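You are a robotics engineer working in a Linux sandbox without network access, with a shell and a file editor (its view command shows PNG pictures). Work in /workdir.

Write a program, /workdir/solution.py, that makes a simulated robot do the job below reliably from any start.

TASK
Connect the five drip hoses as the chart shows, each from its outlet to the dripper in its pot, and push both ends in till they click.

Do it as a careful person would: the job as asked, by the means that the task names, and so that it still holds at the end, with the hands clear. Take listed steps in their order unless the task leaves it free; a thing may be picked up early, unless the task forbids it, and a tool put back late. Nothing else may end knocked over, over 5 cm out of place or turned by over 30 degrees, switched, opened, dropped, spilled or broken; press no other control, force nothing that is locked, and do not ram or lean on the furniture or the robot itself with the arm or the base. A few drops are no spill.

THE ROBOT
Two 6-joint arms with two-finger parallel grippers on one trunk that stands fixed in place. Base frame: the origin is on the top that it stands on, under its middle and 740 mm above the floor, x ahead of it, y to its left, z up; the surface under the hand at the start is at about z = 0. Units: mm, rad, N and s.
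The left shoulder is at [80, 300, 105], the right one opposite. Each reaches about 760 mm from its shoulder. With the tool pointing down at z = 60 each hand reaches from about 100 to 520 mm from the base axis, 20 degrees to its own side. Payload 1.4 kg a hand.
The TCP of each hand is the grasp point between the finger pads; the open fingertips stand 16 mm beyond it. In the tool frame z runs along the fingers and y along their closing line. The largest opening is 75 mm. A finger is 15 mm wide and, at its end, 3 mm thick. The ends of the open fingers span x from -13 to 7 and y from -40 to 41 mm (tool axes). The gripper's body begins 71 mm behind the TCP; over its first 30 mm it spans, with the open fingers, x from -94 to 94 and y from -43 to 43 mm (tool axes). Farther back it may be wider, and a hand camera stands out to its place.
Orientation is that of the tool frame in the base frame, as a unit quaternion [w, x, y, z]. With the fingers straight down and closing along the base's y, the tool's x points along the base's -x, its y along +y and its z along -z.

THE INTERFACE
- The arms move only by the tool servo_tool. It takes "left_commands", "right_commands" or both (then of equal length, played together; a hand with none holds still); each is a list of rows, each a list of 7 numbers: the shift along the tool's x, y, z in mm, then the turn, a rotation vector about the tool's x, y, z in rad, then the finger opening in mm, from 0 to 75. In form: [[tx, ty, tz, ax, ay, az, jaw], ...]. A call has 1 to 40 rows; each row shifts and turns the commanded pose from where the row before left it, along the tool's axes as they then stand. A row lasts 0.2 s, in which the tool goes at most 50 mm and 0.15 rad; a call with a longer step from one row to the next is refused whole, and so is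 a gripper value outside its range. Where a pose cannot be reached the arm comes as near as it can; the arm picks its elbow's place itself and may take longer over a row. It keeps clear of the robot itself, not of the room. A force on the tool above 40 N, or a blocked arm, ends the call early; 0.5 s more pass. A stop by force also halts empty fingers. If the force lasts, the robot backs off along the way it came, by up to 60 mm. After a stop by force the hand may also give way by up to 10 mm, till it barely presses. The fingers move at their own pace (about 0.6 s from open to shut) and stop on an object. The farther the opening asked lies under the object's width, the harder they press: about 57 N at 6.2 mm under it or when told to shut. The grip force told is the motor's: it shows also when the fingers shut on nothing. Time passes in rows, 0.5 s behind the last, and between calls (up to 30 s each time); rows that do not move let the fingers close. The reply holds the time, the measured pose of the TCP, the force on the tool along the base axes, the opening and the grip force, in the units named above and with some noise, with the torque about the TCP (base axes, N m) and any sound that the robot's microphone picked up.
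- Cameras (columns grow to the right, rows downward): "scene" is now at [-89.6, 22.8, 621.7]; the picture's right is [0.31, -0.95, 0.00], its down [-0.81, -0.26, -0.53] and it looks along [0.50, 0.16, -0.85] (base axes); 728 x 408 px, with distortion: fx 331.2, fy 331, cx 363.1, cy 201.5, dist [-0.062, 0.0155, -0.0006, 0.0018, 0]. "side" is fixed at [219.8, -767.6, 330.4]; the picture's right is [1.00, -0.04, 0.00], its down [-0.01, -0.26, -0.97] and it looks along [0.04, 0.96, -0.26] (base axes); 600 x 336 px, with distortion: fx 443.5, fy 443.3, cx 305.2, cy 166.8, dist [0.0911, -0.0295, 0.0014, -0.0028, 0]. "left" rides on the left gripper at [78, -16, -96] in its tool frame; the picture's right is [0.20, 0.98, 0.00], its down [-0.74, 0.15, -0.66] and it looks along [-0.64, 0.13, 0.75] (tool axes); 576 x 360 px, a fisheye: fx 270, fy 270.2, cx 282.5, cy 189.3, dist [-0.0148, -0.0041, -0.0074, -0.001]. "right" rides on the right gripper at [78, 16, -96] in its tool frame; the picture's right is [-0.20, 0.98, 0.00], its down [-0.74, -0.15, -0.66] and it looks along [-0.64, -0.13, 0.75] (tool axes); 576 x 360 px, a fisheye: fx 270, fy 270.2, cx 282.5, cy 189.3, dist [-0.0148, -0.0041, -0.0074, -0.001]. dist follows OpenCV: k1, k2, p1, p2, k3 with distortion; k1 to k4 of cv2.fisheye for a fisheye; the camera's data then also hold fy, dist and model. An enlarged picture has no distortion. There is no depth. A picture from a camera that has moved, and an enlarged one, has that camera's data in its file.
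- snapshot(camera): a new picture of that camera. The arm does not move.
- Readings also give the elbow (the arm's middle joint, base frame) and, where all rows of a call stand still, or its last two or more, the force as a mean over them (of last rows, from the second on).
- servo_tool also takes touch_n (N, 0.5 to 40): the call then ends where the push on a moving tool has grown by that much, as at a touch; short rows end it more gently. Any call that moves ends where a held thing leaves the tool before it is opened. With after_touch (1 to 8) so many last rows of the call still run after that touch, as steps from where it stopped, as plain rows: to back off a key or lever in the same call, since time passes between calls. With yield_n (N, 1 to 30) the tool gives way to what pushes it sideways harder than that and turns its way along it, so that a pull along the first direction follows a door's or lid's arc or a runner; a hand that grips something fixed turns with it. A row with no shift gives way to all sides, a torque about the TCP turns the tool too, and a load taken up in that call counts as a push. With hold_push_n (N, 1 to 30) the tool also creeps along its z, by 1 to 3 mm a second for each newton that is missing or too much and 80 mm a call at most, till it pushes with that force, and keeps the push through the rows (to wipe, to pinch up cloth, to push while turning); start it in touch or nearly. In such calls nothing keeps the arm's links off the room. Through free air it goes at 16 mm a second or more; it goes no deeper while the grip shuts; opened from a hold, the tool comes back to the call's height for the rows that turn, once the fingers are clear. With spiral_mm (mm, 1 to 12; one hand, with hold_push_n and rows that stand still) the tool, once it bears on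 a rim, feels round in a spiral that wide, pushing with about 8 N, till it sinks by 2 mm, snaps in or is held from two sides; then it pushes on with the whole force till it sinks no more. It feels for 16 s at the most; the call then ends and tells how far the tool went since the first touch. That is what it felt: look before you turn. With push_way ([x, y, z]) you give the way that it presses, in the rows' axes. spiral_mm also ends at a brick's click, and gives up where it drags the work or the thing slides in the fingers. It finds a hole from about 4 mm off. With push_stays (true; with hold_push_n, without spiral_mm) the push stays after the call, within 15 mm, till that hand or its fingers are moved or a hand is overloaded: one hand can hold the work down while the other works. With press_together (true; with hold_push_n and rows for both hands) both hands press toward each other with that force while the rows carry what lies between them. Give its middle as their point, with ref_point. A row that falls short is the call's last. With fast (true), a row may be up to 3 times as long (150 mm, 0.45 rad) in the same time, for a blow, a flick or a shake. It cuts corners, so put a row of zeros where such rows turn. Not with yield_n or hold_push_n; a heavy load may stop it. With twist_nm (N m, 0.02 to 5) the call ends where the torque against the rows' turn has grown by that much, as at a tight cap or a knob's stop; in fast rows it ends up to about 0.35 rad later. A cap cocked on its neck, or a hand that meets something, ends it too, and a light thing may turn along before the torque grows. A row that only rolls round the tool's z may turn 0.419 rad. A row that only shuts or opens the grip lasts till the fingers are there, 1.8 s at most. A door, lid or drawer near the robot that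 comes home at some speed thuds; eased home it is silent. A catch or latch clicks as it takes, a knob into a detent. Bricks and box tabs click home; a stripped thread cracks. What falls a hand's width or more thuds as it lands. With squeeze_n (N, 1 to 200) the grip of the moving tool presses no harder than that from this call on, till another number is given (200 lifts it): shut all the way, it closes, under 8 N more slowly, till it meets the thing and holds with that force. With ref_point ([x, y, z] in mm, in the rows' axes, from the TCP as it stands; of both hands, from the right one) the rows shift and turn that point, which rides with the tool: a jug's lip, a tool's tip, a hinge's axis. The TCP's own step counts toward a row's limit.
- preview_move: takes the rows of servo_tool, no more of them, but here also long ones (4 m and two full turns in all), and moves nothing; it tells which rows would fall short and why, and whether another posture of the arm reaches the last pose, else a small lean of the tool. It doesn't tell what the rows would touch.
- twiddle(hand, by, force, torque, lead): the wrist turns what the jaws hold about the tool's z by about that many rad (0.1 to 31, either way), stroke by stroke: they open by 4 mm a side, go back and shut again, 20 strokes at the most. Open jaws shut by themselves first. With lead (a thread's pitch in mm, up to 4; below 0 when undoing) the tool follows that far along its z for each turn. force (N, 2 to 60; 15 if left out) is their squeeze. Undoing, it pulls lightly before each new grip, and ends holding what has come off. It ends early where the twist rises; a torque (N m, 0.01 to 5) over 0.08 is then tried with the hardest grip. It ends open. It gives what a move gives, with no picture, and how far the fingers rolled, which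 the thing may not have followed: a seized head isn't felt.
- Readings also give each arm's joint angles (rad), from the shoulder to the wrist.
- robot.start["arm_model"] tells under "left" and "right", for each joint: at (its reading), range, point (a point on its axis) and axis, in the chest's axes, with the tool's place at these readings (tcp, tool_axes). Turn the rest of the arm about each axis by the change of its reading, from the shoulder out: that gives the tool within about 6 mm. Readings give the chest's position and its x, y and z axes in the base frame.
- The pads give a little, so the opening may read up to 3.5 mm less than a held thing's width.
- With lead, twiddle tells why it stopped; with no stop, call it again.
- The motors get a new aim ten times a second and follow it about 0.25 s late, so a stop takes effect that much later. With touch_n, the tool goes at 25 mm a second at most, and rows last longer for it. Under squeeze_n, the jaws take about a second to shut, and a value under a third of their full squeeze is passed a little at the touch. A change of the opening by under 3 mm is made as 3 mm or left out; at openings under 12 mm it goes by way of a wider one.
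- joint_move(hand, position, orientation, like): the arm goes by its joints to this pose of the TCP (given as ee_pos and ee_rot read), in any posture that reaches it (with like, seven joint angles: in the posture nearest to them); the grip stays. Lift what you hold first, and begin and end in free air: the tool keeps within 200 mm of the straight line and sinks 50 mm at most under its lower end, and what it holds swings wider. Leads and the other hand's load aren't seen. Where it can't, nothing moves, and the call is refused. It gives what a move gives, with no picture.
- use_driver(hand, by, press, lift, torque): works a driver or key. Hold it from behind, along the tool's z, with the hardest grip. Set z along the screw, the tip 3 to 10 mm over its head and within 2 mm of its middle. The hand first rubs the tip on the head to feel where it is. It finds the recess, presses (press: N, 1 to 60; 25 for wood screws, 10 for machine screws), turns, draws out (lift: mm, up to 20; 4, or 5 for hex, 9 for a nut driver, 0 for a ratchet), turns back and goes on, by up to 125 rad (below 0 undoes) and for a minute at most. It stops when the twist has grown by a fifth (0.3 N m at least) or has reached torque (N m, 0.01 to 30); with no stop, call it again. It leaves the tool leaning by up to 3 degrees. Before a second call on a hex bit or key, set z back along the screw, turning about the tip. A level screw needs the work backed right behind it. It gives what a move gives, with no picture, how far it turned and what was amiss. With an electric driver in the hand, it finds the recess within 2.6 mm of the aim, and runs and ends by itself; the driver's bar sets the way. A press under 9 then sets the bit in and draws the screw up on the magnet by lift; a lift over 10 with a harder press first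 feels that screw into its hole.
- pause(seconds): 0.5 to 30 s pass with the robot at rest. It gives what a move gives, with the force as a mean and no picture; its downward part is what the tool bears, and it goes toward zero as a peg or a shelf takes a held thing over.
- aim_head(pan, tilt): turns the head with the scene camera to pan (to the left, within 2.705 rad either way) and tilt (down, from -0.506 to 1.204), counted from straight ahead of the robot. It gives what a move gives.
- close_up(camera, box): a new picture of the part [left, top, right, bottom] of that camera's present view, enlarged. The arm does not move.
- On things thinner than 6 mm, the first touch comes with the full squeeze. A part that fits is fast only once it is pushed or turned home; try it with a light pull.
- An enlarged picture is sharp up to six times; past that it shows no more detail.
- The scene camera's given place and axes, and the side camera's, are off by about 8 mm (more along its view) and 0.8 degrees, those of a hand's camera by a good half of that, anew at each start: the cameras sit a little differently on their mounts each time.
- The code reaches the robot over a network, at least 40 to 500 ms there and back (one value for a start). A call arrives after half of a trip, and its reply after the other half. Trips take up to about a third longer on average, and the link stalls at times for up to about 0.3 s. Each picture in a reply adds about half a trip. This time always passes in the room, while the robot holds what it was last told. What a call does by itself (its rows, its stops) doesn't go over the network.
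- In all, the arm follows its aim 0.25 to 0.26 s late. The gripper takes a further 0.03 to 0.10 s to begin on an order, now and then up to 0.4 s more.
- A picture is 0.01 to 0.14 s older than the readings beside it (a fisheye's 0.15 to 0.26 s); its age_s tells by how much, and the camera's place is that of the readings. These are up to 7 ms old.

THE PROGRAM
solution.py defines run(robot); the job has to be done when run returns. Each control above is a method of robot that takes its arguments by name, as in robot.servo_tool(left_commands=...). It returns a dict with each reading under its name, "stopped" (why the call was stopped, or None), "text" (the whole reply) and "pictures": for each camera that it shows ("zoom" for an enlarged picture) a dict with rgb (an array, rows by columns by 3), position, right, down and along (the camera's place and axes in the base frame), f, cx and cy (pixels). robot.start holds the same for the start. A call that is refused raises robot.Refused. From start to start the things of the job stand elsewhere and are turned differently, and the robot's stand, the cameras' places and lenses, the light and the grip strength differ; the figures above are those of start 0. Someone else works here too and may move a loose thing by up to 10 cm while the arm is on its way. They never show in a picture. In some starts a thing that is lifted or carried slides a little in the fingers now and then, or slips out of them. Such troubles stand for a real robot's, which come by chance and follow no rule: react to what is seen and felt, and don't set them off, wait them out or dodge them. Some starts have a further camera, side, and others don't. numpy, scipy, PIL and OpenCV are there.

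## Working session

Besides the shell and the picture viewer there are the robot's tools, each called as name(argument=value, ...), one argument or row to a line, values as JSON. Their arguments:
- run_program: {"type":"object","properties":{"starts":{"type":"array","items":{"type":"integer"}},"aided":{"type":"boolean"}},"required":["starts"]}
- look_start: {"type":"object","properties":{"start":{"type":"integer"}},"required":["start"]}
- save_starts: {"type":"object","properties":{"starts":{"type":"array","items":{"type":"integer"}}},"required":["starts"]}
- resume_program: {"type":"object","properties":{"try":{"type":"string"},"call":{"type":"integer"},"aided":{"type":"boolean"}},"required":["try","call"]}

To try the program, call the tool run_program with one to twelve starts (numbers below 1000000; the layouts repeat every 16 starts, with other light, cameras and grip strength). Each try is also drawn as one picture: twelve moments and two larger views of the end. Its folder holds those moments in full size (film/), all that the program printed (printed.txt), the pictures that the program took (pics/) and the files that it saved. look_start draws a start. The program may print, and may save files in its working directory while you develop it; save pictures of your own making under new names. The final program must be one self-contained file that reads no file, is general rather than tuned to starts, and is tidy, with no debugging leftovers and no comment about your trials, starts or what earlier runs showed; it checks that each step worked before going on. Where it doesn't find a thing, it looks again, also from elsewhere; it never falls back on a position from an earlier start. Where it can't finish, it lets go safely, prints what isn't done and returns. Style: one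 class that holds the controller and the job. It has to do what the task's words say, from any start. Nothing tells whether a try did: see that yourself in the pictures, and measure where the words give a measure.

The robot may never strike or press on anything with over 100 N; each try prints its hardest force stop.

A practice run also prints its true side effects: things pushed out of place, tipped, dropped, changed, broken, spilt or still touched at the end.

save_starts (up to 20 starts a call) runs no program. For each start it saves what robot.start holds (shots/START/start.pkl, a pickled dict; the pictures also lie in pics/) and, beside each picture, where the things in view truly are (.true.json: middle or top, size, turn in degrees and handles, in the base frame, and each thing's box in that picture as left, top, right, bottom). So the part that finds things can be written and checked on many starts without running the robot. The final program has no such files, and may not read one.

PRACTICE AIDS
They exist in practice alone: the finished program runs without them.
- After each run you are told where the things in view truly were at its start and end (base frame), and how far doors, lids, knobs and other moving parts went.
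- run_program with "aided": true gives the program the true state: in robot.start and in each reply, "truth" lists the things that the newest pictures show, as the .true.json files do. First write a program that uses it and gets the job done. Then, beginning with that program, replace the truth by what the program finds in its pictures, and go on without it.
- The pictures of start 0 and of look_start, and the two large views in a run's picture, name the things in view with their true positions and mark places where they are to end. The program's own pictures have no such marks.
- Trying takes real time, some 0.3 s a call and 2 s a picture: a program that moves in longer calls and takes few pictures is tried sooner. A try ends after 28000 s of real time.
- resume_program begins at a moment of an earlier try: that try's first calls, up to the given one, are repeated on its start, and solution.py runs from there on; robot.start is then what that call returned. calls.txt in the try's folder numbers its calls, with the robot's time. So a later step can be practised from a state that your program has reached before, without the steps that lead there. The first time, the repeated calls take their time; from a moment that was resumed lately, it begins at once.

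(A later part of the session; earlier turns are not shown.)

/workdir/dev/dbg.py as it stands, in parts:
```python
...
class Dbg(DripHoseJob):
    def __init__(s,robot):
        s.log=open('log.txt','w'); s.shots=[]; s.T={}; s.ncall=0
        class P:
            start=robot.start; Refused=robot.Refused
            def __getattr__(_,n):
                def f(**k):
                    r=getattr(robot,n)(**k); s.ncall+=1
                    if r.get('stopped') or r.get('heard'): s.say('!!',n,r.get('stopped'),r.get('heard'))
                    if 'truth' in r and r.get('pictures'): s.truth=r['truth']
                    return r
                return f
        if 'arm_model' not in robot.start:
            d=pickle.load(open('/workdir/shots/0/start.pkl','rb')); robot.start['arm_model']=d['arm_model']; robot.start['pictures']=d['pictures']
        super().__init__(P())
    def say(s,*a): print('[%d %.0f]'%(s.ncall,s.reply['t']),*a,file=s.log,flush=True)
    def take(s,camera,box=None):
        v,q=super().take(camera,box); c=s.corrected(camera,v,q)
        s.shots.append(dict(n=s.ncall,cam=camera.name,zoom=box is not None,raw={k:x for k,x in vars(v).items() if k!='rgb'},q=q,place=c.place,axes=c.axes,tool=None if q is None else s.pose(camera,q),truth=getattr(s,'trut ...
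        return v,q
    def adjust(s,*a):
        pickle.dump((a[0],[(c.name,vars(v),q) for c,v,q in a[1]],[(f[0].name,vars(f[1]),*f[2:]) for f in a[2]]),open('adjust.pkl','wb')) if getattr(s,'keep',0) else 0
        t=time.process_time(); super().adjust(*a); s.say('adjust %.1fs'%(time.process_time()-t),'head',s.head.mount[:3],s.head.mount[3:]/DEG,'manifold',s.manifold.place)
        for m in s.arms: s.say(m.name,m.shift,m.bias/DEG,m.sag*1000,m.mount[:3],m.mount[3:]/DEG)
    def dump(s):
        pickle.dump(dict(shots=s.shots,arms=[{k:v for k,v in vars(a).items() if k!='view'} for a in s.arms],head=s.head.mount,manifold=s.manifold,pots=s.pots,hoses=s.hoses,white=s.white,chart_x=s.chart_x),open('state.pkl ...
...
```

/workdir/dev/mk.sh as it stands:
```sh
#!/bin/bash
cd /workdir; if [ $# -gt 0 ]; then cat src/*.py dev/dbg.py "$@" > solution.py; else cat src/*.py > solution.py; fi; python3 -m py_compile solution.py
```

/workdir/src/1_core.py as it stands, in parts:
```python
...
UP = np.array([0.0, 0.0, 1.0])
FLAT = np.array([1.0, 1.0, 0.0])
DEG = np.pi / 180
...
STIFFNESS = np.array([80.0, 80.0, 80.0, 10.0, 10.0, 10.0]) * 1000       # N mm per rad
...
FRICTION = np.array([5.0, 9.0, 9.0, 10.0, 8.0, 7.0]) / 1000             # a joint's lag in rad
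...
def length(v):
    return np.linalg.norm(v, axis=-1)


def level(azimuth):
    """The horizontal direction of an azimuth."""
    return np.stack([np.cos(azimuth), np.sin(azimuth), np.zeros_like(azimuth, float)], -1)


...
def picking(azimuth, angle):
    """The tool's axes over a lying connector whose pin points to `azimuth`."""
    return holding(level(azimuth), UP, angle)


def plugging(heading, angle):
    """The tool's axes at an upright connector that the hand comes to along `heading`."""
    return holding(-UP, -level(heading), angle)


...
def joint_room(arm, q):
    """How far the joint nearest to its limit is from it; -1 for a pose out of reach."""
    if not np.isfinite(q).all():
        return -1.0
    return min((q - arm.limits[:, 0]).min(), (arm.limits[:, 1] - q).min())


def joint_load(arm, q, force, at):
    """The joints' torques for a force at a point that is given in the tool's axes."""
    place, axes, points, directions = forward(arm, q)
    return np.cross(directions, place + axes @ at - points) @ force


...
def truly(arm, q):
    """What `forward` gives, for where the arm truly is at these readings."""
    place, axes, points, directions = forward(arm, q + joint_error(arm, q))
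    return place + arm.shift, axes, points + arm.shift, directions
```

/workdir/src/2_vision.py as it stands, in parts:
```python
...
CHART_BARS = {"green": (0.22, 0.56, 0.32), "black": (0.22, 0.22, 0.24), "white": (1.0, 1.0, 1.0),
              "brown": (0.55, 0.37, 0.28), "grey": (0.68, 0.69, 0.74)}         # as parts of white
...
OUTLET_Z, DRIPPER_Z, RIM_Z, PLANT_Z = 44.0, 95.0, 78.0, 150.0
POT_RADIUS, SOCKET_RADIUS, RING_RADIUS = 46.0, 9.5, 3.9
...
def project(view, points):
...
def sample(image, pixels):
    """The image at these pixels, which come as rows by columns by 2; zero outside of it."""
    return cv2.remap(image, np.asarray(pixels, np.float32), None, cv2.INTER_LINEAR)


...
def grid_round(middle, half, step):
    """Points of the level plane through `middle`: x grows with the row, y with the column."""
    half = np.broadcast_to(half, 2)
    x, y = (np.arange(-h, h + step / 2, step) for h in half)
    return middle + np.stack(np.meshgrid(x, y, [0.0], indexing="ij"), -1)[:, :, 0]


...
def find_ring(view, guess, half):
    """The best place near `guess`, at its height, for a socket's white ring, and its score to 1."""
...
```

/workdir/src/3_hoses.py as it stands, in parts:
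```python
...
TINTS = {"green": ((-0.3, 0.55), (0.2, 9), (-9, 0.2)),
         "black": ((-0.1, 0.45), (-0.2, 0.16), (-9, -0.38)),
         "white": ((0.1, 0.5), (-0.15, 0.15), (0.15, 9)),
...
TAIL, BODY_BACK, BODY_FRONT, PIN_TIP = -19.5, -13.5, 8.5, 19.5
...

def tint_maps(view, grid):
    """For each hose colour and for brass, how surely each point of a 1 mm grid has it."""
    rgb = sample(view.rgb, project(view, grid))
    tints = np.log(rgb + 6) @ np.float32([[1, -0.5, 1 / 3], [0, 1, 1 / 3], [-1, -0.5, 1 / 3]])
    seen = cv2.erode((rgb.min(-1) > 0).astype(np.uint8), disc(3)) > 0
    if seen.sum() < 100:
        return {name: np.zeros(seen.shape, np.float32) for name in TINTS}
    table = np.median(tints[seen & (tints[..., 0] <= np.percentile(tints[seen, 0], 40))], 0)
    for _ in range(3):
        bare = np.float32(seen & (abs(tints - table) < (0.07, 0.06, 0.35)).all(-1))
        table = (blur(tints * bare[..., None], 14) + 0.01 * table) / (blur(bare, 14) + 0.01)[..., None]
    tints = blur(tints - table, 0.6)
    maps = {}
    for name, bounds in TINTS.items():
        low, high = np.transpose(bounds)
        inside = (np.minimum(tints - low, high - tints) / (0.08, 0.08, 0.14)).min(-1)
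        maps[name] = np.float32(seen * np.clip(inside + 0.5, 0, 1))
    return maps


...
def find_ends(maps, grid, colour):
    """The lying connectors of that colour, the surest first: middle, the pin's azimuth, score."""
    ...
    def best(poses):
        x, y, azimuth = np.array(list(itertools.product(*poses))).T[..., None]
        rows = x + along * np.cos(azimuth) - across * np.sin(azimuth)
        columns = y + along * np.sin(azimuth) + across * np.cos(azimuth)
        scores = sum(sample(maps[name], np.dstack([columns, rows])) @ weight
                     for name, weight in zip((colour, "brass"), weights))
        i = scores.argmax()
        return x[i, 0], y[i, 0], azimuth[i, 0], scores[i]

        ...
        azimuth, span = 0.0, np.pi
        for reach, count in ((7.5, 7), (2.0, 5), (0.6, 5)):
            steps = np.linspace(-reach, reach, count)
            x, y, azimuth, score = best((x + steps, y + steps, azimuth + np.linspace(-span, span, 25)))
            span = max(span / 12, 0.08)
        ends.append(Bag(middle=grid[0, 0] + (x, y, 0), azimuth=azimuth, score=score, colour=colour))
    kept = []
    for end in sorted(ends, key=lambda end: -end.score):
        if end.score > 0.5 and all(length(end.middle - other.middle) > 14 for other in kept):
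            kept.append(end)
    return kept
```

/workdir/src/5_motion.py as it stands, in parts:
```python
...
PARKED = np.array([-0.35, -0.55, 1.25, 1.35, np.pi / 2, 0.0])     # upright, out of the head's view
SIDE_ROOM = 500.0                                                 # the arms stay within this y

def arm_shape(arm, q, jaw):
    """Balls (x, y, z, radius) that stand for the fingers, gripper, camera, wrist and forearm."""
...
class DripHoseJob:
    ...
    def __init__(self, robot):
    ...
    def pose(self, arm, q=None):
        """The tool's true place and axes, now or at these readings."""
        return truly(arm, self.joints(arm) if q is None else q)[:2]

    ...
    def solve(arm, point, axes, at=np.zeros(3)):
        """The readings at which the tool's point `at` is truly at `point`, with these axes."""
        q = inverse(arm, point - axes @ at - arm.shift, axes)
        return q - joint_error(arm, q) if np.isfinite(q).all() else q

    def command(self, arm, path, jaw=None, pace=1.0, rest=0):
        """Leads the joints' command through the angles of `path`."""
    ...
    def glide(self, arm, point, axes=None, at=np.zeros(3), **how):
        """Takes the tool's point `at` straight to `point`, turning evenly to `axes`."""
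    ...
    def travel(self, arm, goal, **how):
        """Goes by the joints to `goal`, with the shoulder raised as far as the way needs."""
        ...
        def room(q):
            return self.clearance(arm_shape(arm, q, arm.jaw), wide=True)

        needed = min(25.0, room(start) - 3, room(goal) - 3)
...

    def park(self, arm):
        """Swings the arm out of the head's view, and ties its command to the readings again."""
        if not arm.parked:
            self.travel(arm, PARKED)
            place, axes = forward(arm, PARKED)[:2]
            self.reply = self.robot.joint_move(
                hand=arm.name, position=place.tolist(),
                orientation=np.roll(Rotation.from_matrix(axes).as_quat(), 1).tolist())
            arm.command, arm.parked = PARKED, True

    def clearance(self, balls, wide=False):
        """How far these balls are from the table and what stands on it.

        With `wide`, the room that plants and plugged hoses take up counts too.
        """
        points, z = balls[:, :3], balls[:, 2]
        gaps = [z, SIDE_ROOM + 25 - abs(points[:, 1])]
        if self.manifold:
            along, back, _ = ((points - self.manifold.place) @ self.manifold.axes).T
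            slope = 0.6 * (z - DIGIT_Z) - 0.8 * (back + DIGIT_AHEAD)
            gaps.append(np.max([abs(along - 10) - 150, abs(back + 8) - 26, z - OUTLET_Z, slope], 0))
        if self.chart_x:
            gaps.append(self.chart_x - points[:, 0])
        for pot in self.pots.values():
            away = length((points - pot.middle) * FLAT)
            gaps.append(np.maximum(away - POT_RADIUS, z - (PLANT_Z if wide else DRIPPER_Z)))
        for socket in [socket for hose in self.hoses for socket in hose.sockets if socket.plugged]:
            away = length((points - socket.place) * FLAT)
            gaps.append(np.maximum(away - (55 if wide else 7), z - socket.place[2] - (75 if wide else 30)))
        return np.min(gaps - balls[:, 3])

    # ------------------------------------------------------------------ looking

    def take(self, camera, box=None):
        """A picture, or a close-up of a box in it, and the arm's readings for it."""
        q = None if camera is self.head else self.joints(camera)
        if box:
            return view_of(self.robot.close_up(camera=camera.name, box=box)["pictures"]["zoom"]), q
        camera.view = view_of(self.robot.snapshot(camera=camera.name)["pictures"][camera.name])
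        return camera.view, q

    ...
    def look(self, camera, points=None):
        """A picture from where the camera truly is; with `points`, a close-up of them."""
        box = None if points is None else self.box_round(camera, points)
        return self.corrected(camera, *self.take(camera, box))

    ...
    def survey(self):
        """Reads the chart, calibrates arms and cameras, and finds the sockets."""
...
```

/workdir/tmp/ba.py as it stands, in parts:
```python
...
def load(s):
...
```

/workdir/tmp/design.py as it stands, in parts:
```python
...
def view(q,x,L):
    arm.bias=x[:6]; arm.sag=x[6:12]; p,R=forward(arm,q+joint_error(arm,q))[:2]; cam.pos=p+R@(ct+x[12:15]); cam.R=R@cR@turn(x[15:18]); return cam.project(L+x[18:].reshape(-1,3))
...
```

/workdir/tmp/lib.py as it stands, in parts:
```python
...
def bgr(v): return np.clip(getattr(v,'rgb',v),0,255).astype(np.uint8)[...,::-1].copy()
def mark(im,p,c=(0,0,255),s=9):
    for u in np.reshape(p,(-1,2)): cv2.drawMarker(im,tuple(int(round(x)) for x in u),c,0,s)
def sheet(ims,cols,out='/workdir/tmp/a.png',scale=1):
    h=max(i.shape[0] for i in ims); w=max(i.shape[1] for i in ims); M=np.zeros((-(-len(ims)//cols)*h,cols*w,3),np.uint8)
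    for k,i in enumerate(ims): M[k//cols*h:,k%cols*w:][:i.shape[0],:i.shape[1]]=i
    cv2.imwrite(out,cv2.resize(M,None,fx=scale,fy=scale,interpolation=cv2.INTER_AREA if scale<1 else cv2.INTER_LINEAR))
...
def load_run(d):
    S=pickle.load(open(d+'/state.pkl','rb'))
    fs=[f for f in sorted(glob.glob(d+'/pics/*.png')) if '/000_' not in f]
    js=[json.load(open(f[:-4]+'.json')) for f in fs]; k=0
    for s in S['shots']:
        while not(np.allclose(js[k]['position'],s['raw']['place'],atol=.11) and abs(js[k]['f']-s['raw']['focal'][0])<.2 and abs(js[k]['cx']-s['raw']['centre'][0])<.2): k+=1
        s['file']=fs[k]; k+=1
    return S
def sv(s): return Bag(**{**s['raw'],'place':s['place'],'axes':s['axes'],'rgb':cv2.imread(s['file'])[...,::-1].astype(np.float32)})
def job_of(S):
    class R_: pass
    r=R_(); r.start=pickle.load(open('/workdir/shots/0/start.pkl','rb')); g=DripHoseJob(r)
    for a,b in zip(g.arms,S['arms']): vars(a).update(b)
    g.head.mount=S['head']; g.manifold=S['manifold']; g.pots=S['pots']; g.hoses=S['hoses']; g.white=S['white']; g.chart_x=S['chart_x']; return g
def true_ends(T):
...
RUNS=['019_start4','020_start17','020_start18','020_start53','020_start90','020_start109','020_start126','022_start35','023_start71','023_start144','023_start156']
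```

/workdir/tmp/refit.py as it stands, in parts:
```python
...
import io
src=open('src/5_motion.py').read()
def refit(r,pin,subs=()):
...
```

View /workdir/tmp/a.png

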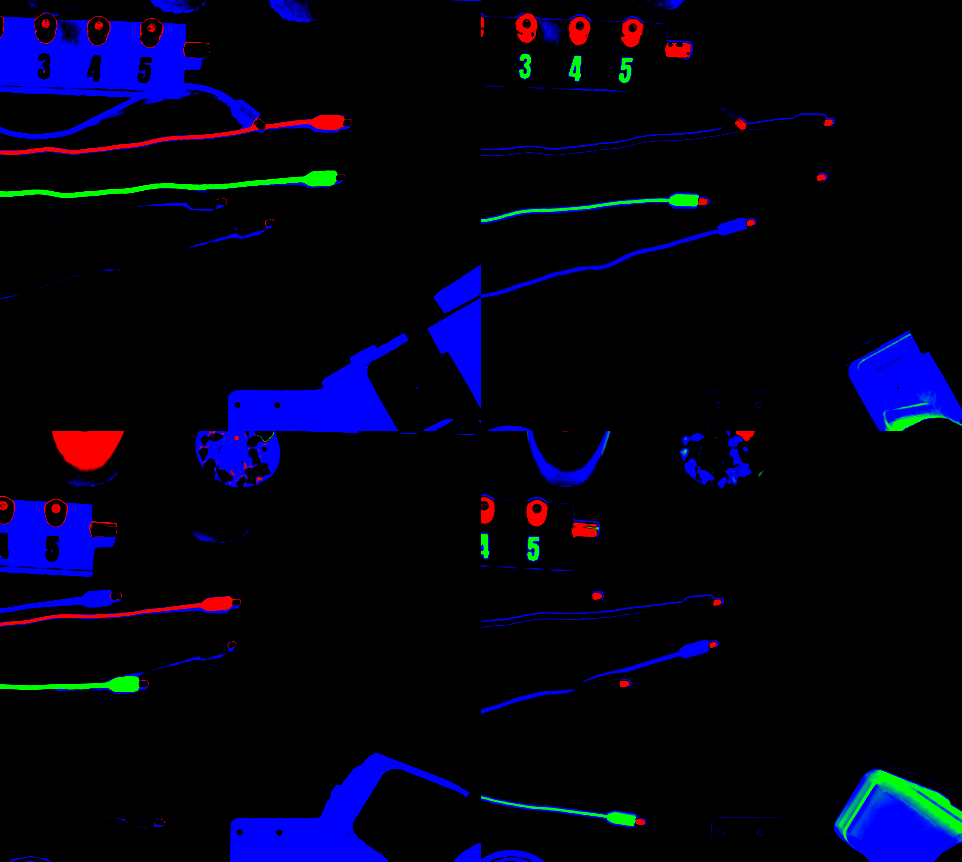

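```bash
cd /workdir && cat dev/t1.py dev/e3.py dev/e4.py dev/e5.py dev/e6.py | cut -c1-260; sed -n 85,162p dev/base.py | cut -c1-220
```

```text
class T:
    def __init__(s,robot):
        s.robot=robot; s.r=robot.start; s.arms={}
        for h,sd in(('left',1),('right',-1)):
            m=robot.start['arm_model'][h]
            a=Bag(name=h,side=sd,base=np.add(m['point'][0],robot.start['chest position']),limits=np.array(m['range'])[JOINTS]); s.arms[h]=a
            a.cmd=s.pose(a); a.q=inverse(a,*a.cmd)
    def pose(s,a):
        return np.array(s.r[a.name+'_ee_pos']),Rotation.from_quat(np.roll(s.r[a.name+'_ee_rot'],-1)).as_matrix()
    def qm(s,a): return inverse(a,*s.pose(a))
    def drive(s,a,qs,still=0,n=None):
        rows=[]
        for q in qs:
            k=n or int(np.ceil(np.abs(q-a.q).max()/0.07+1e-6))
            for t in np.arange(1,k+1)/k:
                p,R=forward(a,a.q+(q-a.q)*t)[:2]; p0,R0=a.cmd
                rows.append([*map(float,R0.T@(p-p0)),*map(float,turn_vector(R0.T@R)),0.0]); a.cmd=(p,R)
            a.q=q
        s.r=s.robot.servo_tool(**{a.name+'_commands':rows+[[0.]*7]*still})
def run(robot):
    import pickle
    g=T(robot); a=g.arms['right']; L=[]
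    g.drive(a,[inverse(a,a.cmd[0]+[0,0,25],a.cmd[1])])
    g.drive(a,[inverse(a,np.array([330,-300,190.]),plugging(0,30*DEG))])
    g.drive(a,[inverse(a,np.array([330,-30,180.]),plugging(.5,62*DEG))])
    q0=a.q.copy()
    seq=list(np.arange(0,25,2))+list(np.arange(24,-25,-2))+list(np.arange(-24,25,6))+[0,12,-12,20,-20,0]
    for d in seq:
        g.drive(a,[q0+d/1000*np.array([1,-1,1,-1,1,1])],n=1); m1=g.qm(a)
        L.append((a.q,m1))
    for i in range(3):
        g.r=robot.pause(seconds=2); L.append((a.q,g.qm(a)))
    pickle.dump(L,open('lag.pkl','wb'))
def run(robot):
    g=Rig(robot); th=np.radians(62); h='right'
    robot.aim_head(pan=0.0,tilt=0.95)
    a=unit([0.09,-1,0]); C=np.array([308,-188,6.]); R=pick_R(a,th)
    g.go(h,[330,-330,125])
    g.go(h,[260,-260,125])
    g.jgo(h,C+[-50,0,90],R,jaw=30,still=2)
    g.go(h,C+[2,0,35]-7*a,R,still=2)
    g.go(h,C+[2,0,0]-7*a,R,v=3,touch_n=6); print(notes(g.r))
    g.zoom_at(h,C); g.snap('side')
    g.cmd[h]=g.pose(h)
    g.go(h,g.cmd[h][0],jaw=0,still=4)
    g.zoom_at(h,C)
    g.go(h,g.cmd[h][0]+[-20,0,70],still=2)
    g.zoom_at(h,g.pose(h)[0])
    O=np.array([374,22,40.]); az=np.radians(30); R=plug_R(az,th); hd=np.array([np.cos(az),np.sin(az),0])
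    g.jgo(h,O+[-60,-30,110],R,still=2)
    g.snap('scene'); g.snap('side')
    g.go(h,O-12*hd+[0,0,75],still=2)
    g.zoom_at(h,O+[0,0,25],60)
    g.go(h,O-12*hd+[0,0,45],still=2)
    g.zoom_at(h,O+[0,0,15],45); g.snap('scene'); g.snap('side')
def run(robot):
    g=resume(robot); h='right'; k=g.kin[h]; g.jaw[h]=0
    G=np.array([0.5,0,13.5]); p,R=g.pose(h); C=p+R@G; H=np.array([375,30,58.])
    qt=g.qfit(h); J=k.jac(qt); f=np.array([0,0,-9]); g.cmd[h]=k.fk(qt+J.T@np.r_[f/1000,np.cross(R@G,f)/1000]/KP)
    for F in range(10,40,2):
        qt,_=k.ik(np.r_[p[:2],g.pose(h)[0][2]],R,g.q(h))
        J=k.jac(qt); f=np.array([0,0,-F]); tau=J.T@np.r_[f/1000,np.cross(R@G,f)/1000]
        g.qgo(h,[qt+tau/KP],still=2); print(F,g.pose(h)[0],g.r[h+'_wrist_force'],conn(g.r,'brown',H),(tau/KP)[1:5],notes(g.r))
        if notes(g.r): break
    print(list(g.r)[-6:])
    g.zoom_at(h,C,45); g.snap('side')
    g.qgo(h,[g.qfit(h)],still=1);g.qgo(h,[g.qfit(h)],still=1)
    g.go(h,g.cmd[h][0],jaw=30,still=3);  print(conn(g.r,'brown',H)); g.zoom_at(h,C,45)
    g.go(h,g.cmd[h][0]+[-60,-35,50],still=1); g.snap(h)
    g.go(h,g.cmd[h][0]+[-60,-200,30],still=1); g.snap('side'); g.zoom('scene',[180,100,520,300])
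def run(robot):
    import pickle
    g=Rig(robot); h='right'; k=g.kin[h]; L=[]
    def rec(tag):
        r=robot.pause(seconds=1); g.r=r
        qc,_=k.ik(*g.cmd[h],g.q(h)); qm,_=k.ik(*g.pose(h),g.q(h)); J=k.jac(qm)
        tau=J.T@np.r_[np.array(r[h+'_wrist_force'])/1000,r[h+'_ft_torque']]
        L.append((qc,qm,g.q(h),tau,r[h+'_wrist_force'])); print(tag,'dq',(qc-qm)*1000,'tau',tau,'F',r[h+'_wrist_force'],'fkerr',(qm-g.q(h))*1000)
    g.go(h,[330,-360,125],jaw=0)
    for P,R in [([380,-380,0],plug_R(0,np.radians(35))),([280,-400,0],pick_R([0,-1],np.radians(66))),([350,-400,0],plug_R(-1.2,np.radians(35)))]:
        P=np.array(P,float)
        g.jgo(h,P+[0,0,90],R)
        g.r=robot.joint_move(hand=h,position=[float(x) for x in P+[0,0,60]],orientation=mquat(R)); g.cmd[h]=(P+[0,0,60],R); g.show(h,'jm'); rec('free')
        for z in (30,15,5,-5,-15,-30,-45,-15,40):
            g.go(h,P+[0,0,z],v=5); rec(z)
            if g.r['stopped']: break
    pickle.dump(L,open('k.pkl','wb'))
def run(robot):
    import pickle
    g=Rig(robot); L=[]; rng=np.random.default_rng(1)
    robot.aim_head(pan=0.0,tilt=0.95)
    for h,s in(('left',1),('right',-1)):
        g.go(h,g.cmd[h][0]+[0,0,25]); g.jgo(h,[330,s*300,190],plug_R(0,np.radians(30))); g.jgo(h,[180,s*520,190],plug_R(s*1.0,np.radians(30)))
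    c=g.snap('scene')
    def rec(tag,p):
        L.append((tag,{k:v for k,v in p.items() if k!='rgb'},{k:v for k,v in g.r.items() if k not in('pictures','text')}))
    for b in ([140,120,330,260],[270,120,460,260],[400,120,590,260]):
        g.zoom('scene',b)
    for h,s in(('left',1),('right',-1)):
        poses=[]
        for (x,y,z,az,th) in [(300,200,200,0,25),(330,60,200,-30,30),(380,0,230,-40,45),(330,100,180,-60,40),(330,0,170,0,45),(400,-60,190,-20,60),(400,60,190,10,62),(330,130,180,-30,62),(300,-50,160,-50,50),(260,100,160,20,35)]:
            poses.append(([x,s*y,z],plug_R(np.radians(az*s),np.radians(th))))
        for (x,y,z,az,th) in [(250,100,120,130,80),(270,150,110,90,70),(250,250,120,90,65),(250,300,130,70,65),(270,200,80,90,62),(280,120,70,110,62),(220,200,120,180,85),(200,100,130,150,90)]:
            a=np.radians(az*s); poses.append(([x,s*y,z],pick_R([np.cos(a),np.sin(a)],np.radians(th))))
        for p,R in poses:
            if solve(g.kin[h],np.array(p,float),R)[1]>0.5: print('skip',p); continue
            g.jgo(h,p,R,still=1); rec(h,robot.snapshot(camera=h)['pictures'][h])
        g.jgo(h,[250,s*300,170],plug_R(0,np.radians(20))); g.jgo(h,[180,s*520,190],plug_R(s*1.0,np.radians(30)))
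    pickle.dump((L,{k:v for k,v in robot.start.items() if k!='pictures'}),open('cal.pkl','wb'))
    print('-'*1500)
class Rig:
    def __init__(s,robot):
        s.robot=robot; s.r=robot.start
        s.cmd={h:s.pose(h) for h in('left','right')}; s.jaw={h:75.0 for h in s.cmd}
        if 'arm_model' in robot.start:
            s.kin={h:Kin(robot.start['arm_model'][h],np.array(robot.start['chest position'])) for h in s.cmd}
    def pose(s,h): return np.array(s.r[h+'_ee_pos']),qmat(s.r[h+'_ee_rot'])
    def q(s,h): return np.array(s.r[h+'_joint angles'])[IDX]
    def rows(s,p0,R0,p,R,jaw,v=40,w=0.13):
        rv=logr(R0.T@R); n=int(max(1,np.ceil(np.linalg.norm(p-p0)/v),np.ceil(np.linalg.norm(rv)/w)))
        return [[*map(float,(R0@rotv(rv*i/n)).T@(p-p0)/n),*map(float,rv/n),float(jaw)] for i in range(n)]
    def go(s,h,p,R=None,jaw=None,v=40,w=0.13,still=0,**kw):
        p0,R0=s.cmd[h]; R=R0 if R is None else R; p=np.array(p,float)
        if jaw is not None: s.jaw[h]=jaw
        rows=s.rows(p0,R0,p,R,s.jaw[h],v,w)+[[0,0,0,0,0,0,float(s.jaw[h])]]*still
        s.r=s.robot.servo_tool(**{h+'_commands':rows},**kw); s.cmd[h]=(p,R)
        s.show(h); return s.r
    def show(s,h,tag=''):
        p,R=s.pose(h); pc,Rc=s.cmd[h]
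        print(tag,h,'t',s.r['t'],'p',p,'err',p-pc,np.degrees(logr(R@Rc.T)),'F',s.r[h+'_wrist_force'],'w',s.r[h+'_grip_width'],s.r[h+'_grasp_force'],'q',s.q(h),s.r['stopped'],list(s.r['pictures']))
    def snap(s,c): return Cam(s.robot.snapshot(camera=c)['pictures'][c])
    def zoom(s,c,box):
        W,H={'scene':(728,408),'side':(600,336)}.get(c,(576,360)); b=np.array(box,float)
        b[0::2]+=max(0,-b[0])-max(0,b[2]-W); b[1::2]+=max(0,-b[1])-max(0,b[3]-H)
        return Cam(s.robot.close_up(camera=c,box=[int(x) for x in b])['pictures']['zoom'])
def frame(z,x):
    z=unit(z); x=np.asarray(x,float); x=unit(x-z*(x@z)); return np.array([x,np.cross(z,x),z]).T
def pick_R(a,th):
    a=unit([a[0],a[1],0]); c,s=np.cos(th),np.sin(th)
    return frame(c*a-s*UP,s*a+c*UP)
def plug_R(az,th):
    h=np.array([np.cos(az),np.sin(az),0]); c,s=np.cos(th),np.sin(th)
    return frame(s*h-c*UP,-s*UP-c*h)
def solve(k,p,R):
    best=None
    sg=np.sign(k.ax[0][2]); W=p+R@np.array([-44,0,-165.])
    az=np.arctan2(W[1]-k.pt[0][1],W[0]-k.pt[0][0])
    for q5 in (0.8,-0.5):
      for q7 in (0,1.5,-1.5):
        q,e=k.ik(p,R,[az*sg,0.2,1.7,q5,1.57,q7],lim=True)
        if e<0.5: return q,e
        if best is None or e<best[1]: best=(q,e)
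    return best
def jgo(s,h,p,R,jaw=None,still=0,**kw):
    k=s.kin[h]; q1,e=solve(k,np.array(p,float),R); assert e<0.5,('unreachable',p,e)
    p0,R0=s.cmd[h]; q0,_=k.ik(p0,R0,s.q(h))
    if jaw is not None: s.jaw[h]=jaw
    n=2
    while True:
        P=[(p0,R0)]+[k.fk(q0+(q1-q0)*i/n) for i in range(1,n+1)]
        rows=[[*map(float,A.T@(b-a)),*map(float,logr(A.T@B)),float(s.jaw[h])] for (a,A),(b,B) in zip(P,P[1:])]
        r=np.array(rows)
        if np.linalg.norm(r[:,:3],axis=1).max()<40 and np.linalg.norm(r[:,3:6],axis=1).max()<0.14: break
        n+=1
    s.r=s.robot.servo_tool(**{h+'_commands':rows+[[0,0,0,0,0,0,float(s.jaw[h])]]*still},**kw); s.cmd[h]=P[-1]; s.show(h,'zmin %d'%min(a[2] for a,_ in P))
Rig.jgo=jgo
def notes(r): return [l for l in r['text'].split('\n') if not any(l.startswith(k) for k in ('t:','left_','right_','chest','head pan','stops so')) and 'joints allow' not in l]
def zoom_at(s,c,P,half=45):
    p=s.robot.snapshot(camera=c)['pictures'][c] if not hasattr(s,'nosnap') else None
    cam=Cam(p); u=cam.project(P); hw=half*1.6
    return cam,s.zoom(c,[u[0]-hw,u[1]-half,u[0]+hw,u[1]+half])
Rig.zoom_at=zoom_at
def resume(robot,start=0):
    import pickle
    d=pickle.load(open(f'/workdir/shots/{start}/start.pkl','rb'))
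    g=Rig(robot); g.kin={h:Kin(d['arm_model'][h],np.array(d['chest position'])) for h in g.cmd}
    return g
def truth(r,name): return [(t['centre'],t.get('yaw'),t.get('tilt')) for t in r['truth'] if t['name']==name+' hose connector']
KP=np.array([80,80,80,10,10,10.])
def qfit(s,h):
    return s.kin[h].ik(*s.pose(h),s.q(h))[0]
def qgo(s,h,qs,still=0,**kw):
    k=s.kin[h]; P=[s.cmd[h]]+[k.fk(q) for q in qs]; rows=[]
    for (a,A),(b,B) in zip(P,P[1:]): rows+=s.rows(a,A,b,B,s.jaw[h])
    s.r=s.robot.servo_tool(**{h+'_commands':rows+[[0,0,0,0,0,0,float(s.jaw[h])]]*still},**kw); s.cmd[h]=P[-1]
Rig.qfit=qfit; Rig.qgo=qgo
def conn(r,name,near):
    T=truth(r,name); return min(T,key=lambda t:np.linalg.norm(np.array(t[0])-near))
```

```bash
cd /workdir && wc -l src/*.py && python3 - <<'EOF'
p='src/3_hoses.py'; s=open(p).read()
s=s.replace('''def tint_maps(view, grid):
    """For each hose colour and for brass, how surely each point of a 1 mm grid has it."""
    rgb = sample(view.rgb, project(view, grid))
''','''def tint_maps(view, grid, bodies=()):
    """For each hose colour and for brass, how surely each point of a 1 mm grid has it.

    What lies behind the convex `bodies`, each given by its corners, is left out.
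    """
    rgb = view.rgb.copy()
    for corners in bodies:
        if ((corners - view.place) @ view.axes[:, 2]).min() > 20:
            cv2.fillConvexPoly(rgb, cv2.convexHull(np.int32(project(view, corners))), (0, 0, 0))
    rgb = sample(rgb, project(view, grid))
''')
s=s.replace('"black": ((-0.1, 0.45)','"black": ((0.02, 0.45)')
s=s.replace('''        scores = sum(sample(maps[name], np.dstack([columns, rows])) @ weight
                     for name, weight in zip((colour, "brass"), weights))
''','''        body, pin = (sample(maps[name], np.dstack([columns, rows])) @ weight
                     for name, weight in zip((colour, "brass"), weights))
        scores = body + pin - 2 * np.maximum(0.14 - pin, 0)
''')
s=s.replace("end.score > 0.5 and","end.score > 0.6 and")
open(p,'w').write(s)
p='src/5_motion.py'; s=open(p).read()
s=s.replace('''    # ------------------------------------------------------------------ looking
''','''    def bodies(self):
        """The corners of the manifold and of each pot with its plant."""
        box = [(along, back, z) for along in (-139, 160) for back, z in
               ((-33, 0), (-31, 4), (-8, OUTLET_Z), (17, OUTLET_Z), (17, 0))]
        ring = level(np.arange(12) * np.pi / 6)
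        pot = np.vstack([ring * 36, ring * (POT_RADIUS + 2) + RIM_Z * UP, ring * 30 + PLANT_Z * UP])
        return [self.manifold.place + box @ self.manifold.axes.T,
                *(pot + other.middle * FLAT for other in self.pots.values())]

    # ------------------------------------------------------------------ looking
''')
open(p,'w').write(s)
EOF
cat > tmp/t.py <<'EOF'
exec(open('/workdir/tmp/lib.py').read())
np.set_printoptions(precision=1)
good=[];bad=[];ims=[];miss=[]
for r in RUNS:
    S=load_run('runs/'+r); J=job_of(S); T=[s for s in S['shots'] if s['tag']=='table'][-1]['truth']; E=true_ends(T); hit=set()
    for k,s in enumerate([s for s in S['shots'] if s['tag']=='table' and s['zoom']]):
        v=sv(s); g=grid_round(np.array([255,210*(1-2*k),6.]),(215,240),1.0); M=tint_maps(v,g,J.bodies())
        for c in CHART_BARS:
            for e in find_ends(M,g,c):
                m=[i for i,(cc,p,d) in enumerate(E) if cc==c and length(p-e.middle)<22]
                if m: hit.add(m[0]); good.append((c,e.score))
                else: bad.append((round(e.score,2),r,c,e.middle.round()))
    miss+=[(r,E[i][0],E[i][1]) for i in range(len(E)) if i not in hit]
    for s in [s for s in S['shots'] if s['tag']=='hover']:
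        c,p,d=min(E,key=lambda e:length((s['tool'][0]-e[1])*FLAT)); v=sv(s); g=grid_round(p,70,1.0); M=tint_maps(v,g,J.bodies()); F=[e for e in find_ends(M,g,c) if length(e.middle-p)<25]
        good.append(('hand '+c,F[0].score if F else 0))
        g=grid_round(p,35,.7); im=bgr(sample(v.rgb,project(v,g)))
        for e in F: mark(im,[((e.middle+t*level(e.azimuth)-g[0,0])/.7)[1::-1] for t in (TAIL,BODY_FRONT,PIN_TIP)],(255,0,255),5)
        ims.append(im)
print(len(bad),sorted(bad,key=lambda b:-b[0])[:6]); print(miss)
for c in sorted({c for c,s in good}): print(c,*['%.2f'%x for x in sorted(s for cc,s in good if cc==c)[:5]])
sheet(ims,12)
EOF
python3 tmp/t.py | cut -c1-700
```

```text
  141 src/1_core.py
  238 src/2_vision.py
   79 src/3_hoses.py
  326 src/5_motion.py
  784 total
2 [(np.float64(0.73), '019_start4', 'green', array([ 334., -179.,    6.])), (np.float64(0.6), '020_start17', 'brown', array([ 343., -218.,    6.]))]
[('020_start109', 'white', array([ 201., -384.,    6.])), ('023_start144', 'white', array([154., 335.,   6.])), ('023_start156', 'grey', array([140., 377.,   6.]))]
black 0.89 0.92 0.93 0.94 0.95
brown 1.00 1.00 1.01 1.01 1.01
green 0.98 1.00 1.02 1.04 1.05
grey 0.87 0.87 0.91 0.94 0.96
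hand black 0.88 0.90 0.94 0.95 1.01
hand brown 0.93 1.02 1.02 1.02 1.03
hand green 0.99 1.03 1.09 1.10 1.10
hand grey 0.82 0.86 0.88 0.91 0.92
hand white 0.88 0.99 0.99 1.00 1.02
white 0.75 0.90 0.90 0.92 0.92
```

View /workdir/tmp/a.png

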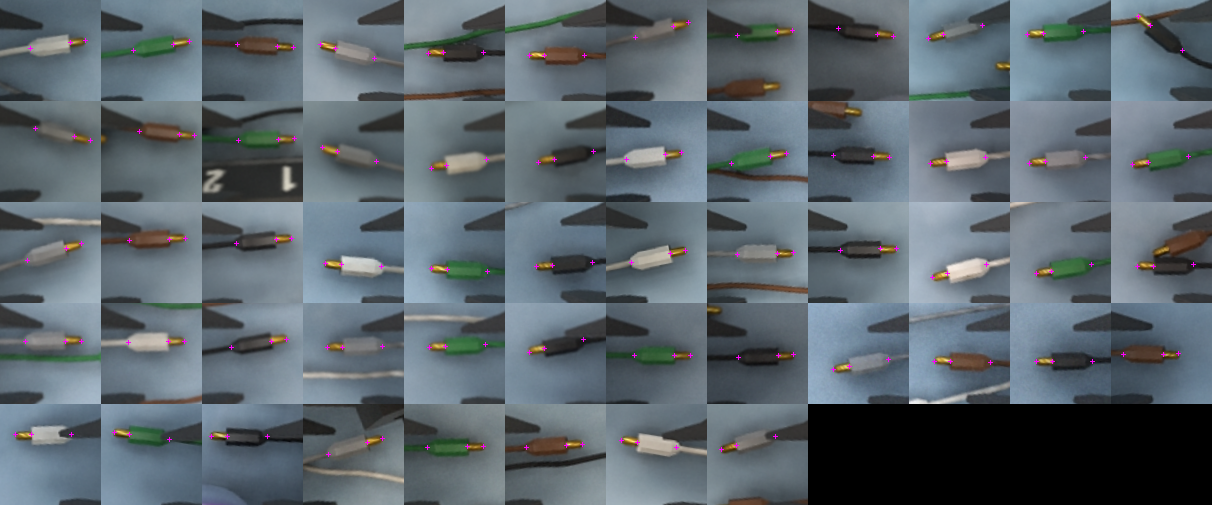

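```bash
cd /workdir && python3 - <<'EOF'
p='src/5_motion.py'; s=open(p).read()
s=s.replace('''            return self.clearance(arm_shape(arm, q, arm.jaw), wide=True)
''','''            return self.room(arm, q, arm.jaw, wide=True)
''')
s=s.replace('''    def park(self, arm):''','''    def landing(self, arm, q, at, z):
        """Where the tool's point `at` gets to height z by the shoulder alone, and the readings there."""
        q = q.copy()
        for _ in range(3):
            place, axes, joints, directions = truly(arm, q)
            point = place + axes @ at
            q[1] += (z - point[2]) / np.cross(directions[1], point - joints[1])[2]
        return point, q

    def trim(self, arm, at, goal, within=0.6):
        """Turns the wrist till the shoulder alone would land the tool's point `at` on `goal`.

        The big joints stick and slip by several millimetres, so they rest in the meantime.
        """
        for _ in range(9):
            q = self.joints(arm)
            point, landed = self.landing(arm, q, at, goal[2])
            miss = (goal - point)[:2]
            if length(miss) < within:
                return
            effects = []
            for nudge in np.eye(6)[3:] * 0.01:
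                moved, other = self.landing(arm, q + nudge, at, goal[2])
                effects.append([*(moved - point)[:2] * 100, (other - landed)[1] * 3000])
            terms = np.vstack([np.transpose(effects), np.diag([10.0, 10.0, 12.0])])
            change = np.r_[0, 0, 0, np.linalg.lstsq(terms, np.r_[miss, np.zeros(4)], rcond=None)[0]]
            way = np.sign(change) * (abs(change) > 0.0012)
            lead = way * np.maximum(way * (arm.command - q), 0.8 * FRICTION)
            self.command(arm, [np.where(way != 0, q + lead + 0.8 * change, arm.command)])

    def lower(self, arm, at, z):
        """Lets the tool's point `at` down to height z by the shoulder alone."""
        q = arm.command.copy()
        q[1] = self.landing(arm, self.joints(arm), at, z)[1][1] + FRICTION[1]
        self.command(arm, [q], pace=0.12)

    def bear(self, arm, at, point, axes, force):
        """Presses down with the tool's point `at` on `point`, at whatever height it has got to."""
        place, now = self.pose(arm)
        q = self.solve(arm, point * FLAT + (place + now @ at) * UP, axes, at)
        self.command(arm, [q + joint_load(arm, q, -force * UP, at) / STIFFNESS], pace=0.4)

    def park(self, arm):''')
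s=s.replace('''    def clearance(self, balls, wide=False):''','''    def room(self, arm, q, jaw, wide=False, tips=True):
        """How far the arm is from the things and from the robot itself; -1 if it can't get there."""
        if joint_room(arm, q) < 0:
            return -1.0
        balls = arm_shape(arm, q, jaw)[0 if tips else 8:]
        shoulder, elbow = truly(arm, q)[2][1:3]
        own = [(*point, 42) for point in np.linspace(shoulder, elbow, 8)]
        own += [(*other.base[:2], z, 62) for other in self.arms for z in (40, 100)]
        own += [(-0.15 * z, 0, z, 50) for z in range(0, 500, 40)]
        own, hand = np.array(own), balls[:-4, None]
        apart = length(hand[..., :3] - own[:, :3]) - hand[..., 3] - own[:, 3]
        return min(self.clearance(balls, wide), apart.min())

    def clearance(self, balls, wide=False):''')
s=s.rstrip()+"\n\n"
open(p,'w').write(s)
EOF
cat > src/6_job.py <<'EOF'
    # ------------------------------------------------------------------ picking up

    def scan(self):
        """Finds the connectors that lie on the table, with the head."""
        for arm in self.arms:
            self.park(arm)
        ends = []
        for side in (1, -1):
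            view = self.look(self.head, [(x, side * y, 0) for x in (40, 470) for y in (-30, 450)])
            grid = grid_round(np.array([255, 210 * side, BODY_RADIUS]), (215, 240), 1.0)
            maps = tint_maps(view, grid, self.bodies())
            ends += [end for hose in self.hoses for end in find_ends(maps, grid, hose.colour)
                     if end.middle[1] * side > 0 and end.score > 0.75]
        return ends

    def pick(self, arm, end):
        """Takes a lying connector with a leaning hand."""
        for height in (65, 30):
            axes = picking(end.azimuth, LEAN)
            self.travel(arm, self.solve(arm, end.middle + height * UP, axes, GRASP), jaw=30, rest=1)
            grid = grid_round(end.middle, 60, 1.0)
            found = find_ends(tint_maps(self.look(arm), grid, self.bodies()), grid, end.colour)
            if not found:
                raise RuntimeError(f"the {end.colour} connector is not where it was")
            self.say('seen', height, found[0].middle - end.middle, '%.1f %.2f' % ((found[0].azimuth - end.azimuth) / DEG, found[0].score))
            end = found[0]
        axes = picking(end.azimuth, LEAN)
        self.glide(arm, end.middle + 15 * UP, axes, GRASP, pace=0.5)
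        self.trim(arm, GRASP, end.middle, 1.0)
        self.lower(arm, GRASP, BODY_RADIUS - 5)
        self.note(arm, 'down', end.middle)
        self.command(arm, [arm.command], jaw=0, rest=4)
        self.note(arm, 'shut', end.middle)
        self.glide(arm, end.middle + 60 * UP, axes, GRASP, pace=0.6)

    # ------------------------------------------------------------------ plugging in

    def headings(self, arm, socket):
        """The headings along which this arm can plug into the socket, and the room at each."""
        rooms = {}
        for heading in np.arange(-130, 131, 10) * DEG:
            poses = [self.solve(arm, socket.place + (PIN_TIP + gap) * UP, plugging(heading, angle), GRASP)
                     for gap, angle in ((45, LEAN), (-7, LEAN), (-7, STEEP))]
            if min(joint_room(arm, q) for q in poses) > 0.08:
                rooms[heading] = min(self.room(arm, q, 12, tips=False) for q in poses)
        return {heading: room for heading, room in rooms.items() if room > 4}

EOF
python3 - <<'EOF'
p='/workdir/src/5_motion.py'; s=open(p).read()
s=s.replace('''SIDE_ROOM = 500.0 ''','''LEAN, STEEP = 62 * DEG, 28 * DEG          # the fingers' angle to the pin: to set it in, to push it
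GRASP = np.array([0.5, 0.0, 13.5])        # a held connector's middle, in the tool's axes
SIDE_ROOM = 500.0 ''')
open(p,'w').write(s)
p='/workdir/dev/dbg.py'; s=open(p).read()
s=s.replace('''        super().__init__(P())
''','''        super().__init__(P())
    def restore(s,run):
        S=pickle.load(open(f'/workdir/runs/{run}/state.pkl','rb'))
        for a,b in zip(s.arms,S['arms']): vars(a).update({k:b[k] for k in ('shift','bias','sag','mount','eye','gaze')})
        s.head.mount=S['head']; s.manifold=S['manifold']; s.pots=S['pots']; s.hoses=S['hoses']; s.white=S['white']; s.chart_x=S['chart_x']
        for h in s.hoses:
            for k in h.sockets: k.plugged=False
    def note(s,arm,tag,goal,at=None):
        p,R=s.pose(arm); at=GRASP if at is None else at
        s.say(tag,'off',p+R@at-goal,'pin',R@np.array([np.sin(LEAN),0,np.cos(LEAN)])/DEG,'lag',(arm.command-s.joints(arm))*1000,'w',s.reply[arm.name+'_grip_width'],'F',s.reply[arm.name+'_wrist_force'])
''')
open(p,'w').write(s)
EOF
cat > dev/x2.py <<'EOF'
def run(robot):
    g=Dbg(robot)
    try:
        g.survey(); g.tag='table'; E=g.scan(); g.say([(e.colour,e.middle[:2],round(e.azimuth/DEG)) for e in E])
        for h in g.hoses:
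            for k in h.sockets:
                for a in g.arms: g.say(k.name,a.name,[(round(x/DEG),round(r)) for x,r in g.headings(a,k).items()])
        arm=g.arms[1]; end=min([e for e in E if e.colour=='green'],key=lambda e:e.middle[1]); g.tag='pick'; g.pick(arm,end)
        tip=GRASP+PIN_TIP*np.array([np.sin(LEAN),0,np.cos(LEAN)])
        def zoom(sock=None):
            p,R=g.pose(arm); P=[p+R@tip] + ([sock] if sock is not None else []); box=np.array(list(itertools.product((-15,15),repeat=3)))
            return g.look(arm,np.vstack([x+box for x in P]))
        g.tag='hand'; zoom()
        for sock,hd in ((g.hoses[0].sockets[0],50),(g.hoses[0].sockets[1],20)):
            axes=plugging(hd*DEG,LEAN); S=sock.place.copy()
            g.travel(arm,g.solve(arm,S+(-70,0,70),axes,tip))
            for gap in (45,15,6):
                g.glide(arm,S+gap*UP,axes,tip,pace=.5,rest=1); g.tag='sock%d'%gap; v=zoom(S)
                if gap==45: R,sc=find_ring(v,S,15); g.say('ring',R-S,sc); S=R
                g.note(arm,'gap',S,tip); g.tag='head'; g.look(g.head,S+np.array(list(itertools.product((-30,30),repeat=3))))
            g.glide(arm,S+70*UP,axes,tip); g.look(g.head,g.manifold.place+[(x,y,0) for x in (-200,200) for y in (-280,280)])
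    except Exception: g.say(traceback.format_exc()); print(traceback.format_exc()[-300:])
    g.dump()
EOF
dev/mk.sh dev/x2.py
```

```text
(no output)
```

run_program(
  starts=[53],
  aided=true,
)

```text
start 53: the program ran to its end; ended at 133 s after 96 calls; force stops 0; side effects: dl green hose b is still touched; dl green hose is still touched; picture: runs/024_start53/film.png
truly, at the start (base frame, mm): green drip hose middle [331.0, -76.0, 3.0]; green hose connector middle [293.0, 147.0, 6.0], turned -89.0 degrees; green hose connector middle [369.0, -299.0, 6.0], turned -169.0 degrees; black drip hose middle [343.0, 46.0, 3.0]; black hose connector middle [352.0, 272.0, 6.0], turned 179.0 degrees; black hose connector middle [333.0, -180.0, 6.0], turned -168.0 degrees; white drip hose middle [172.0, -40.0, 3.0]; white hose connector middle [146.0, 185.0, 6.0], turned -174.0 degrees; white hose connector middle [198.0, -265.0, 6.0], turned -174.0 degrees; brown drip hose middle [290.0, 28.0, 3.0]; brown hose connector middle [319.0, 253.0, 6.0], turned 172.0 degrees; brown hose connector middle [261.0, -196.0, 6.0], turned 172.0 degrees; grey drip hose middle [246.0, -145.0, 3.0]; grey hose connector middle [225.0, 80.0, 6.0], turned -175.0 degrees; grey hose connector middle [267.0, -371.0, 6.0], turned -176.0 degrees; purple orchid pot middle [459.0, -275.0, 74.0], turned -100.0 degrees
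truly, at the end (base frame, mm): green drip hose middle [402.0, 32.0, 93.0]; green hose connector middle [293.0, 139.0, 6.0], turned -176.0 degrees; green hose connector middle [493.0, -26.0, 184.0], turned -159.0 degrees; black drip hose middle [337.0, 47.0, 4.0]; black hose connector middle [352.0, 272.0, 6.0], turned 178.0 degrees; black hose connector middle [333.0, -179.0, 6.0], turned -179.0 degrees; white drip hose middle [172.0, -40.0, 3.0]; white hose connector middle [146.0, 185.0, 6.0], turned -174.0 degrees; white hose connector middle [198.0, -265.0, 6.0], turned -174.0 degrees; brown drip hose middle [287.0, 29.0, 3.0]; brown hose connector middle [319.0, 253.0, 6.0], turned 173.0 degrees; brown hose connector middle [261.0, -196.0, 6.0], turned 173.0 degrees; grey drip hose middle [246.0, -145.0, 3.0]; grey hose connector middle [225.0, 80.0, 6.0], turned -175.0 degrees; grey hose connector middle [267.0, -371.0, 6.0], turned -176.0 degrees; blue orchid pot middle [516.0, -24.0, 74.0], turned -90.0 degrees
```

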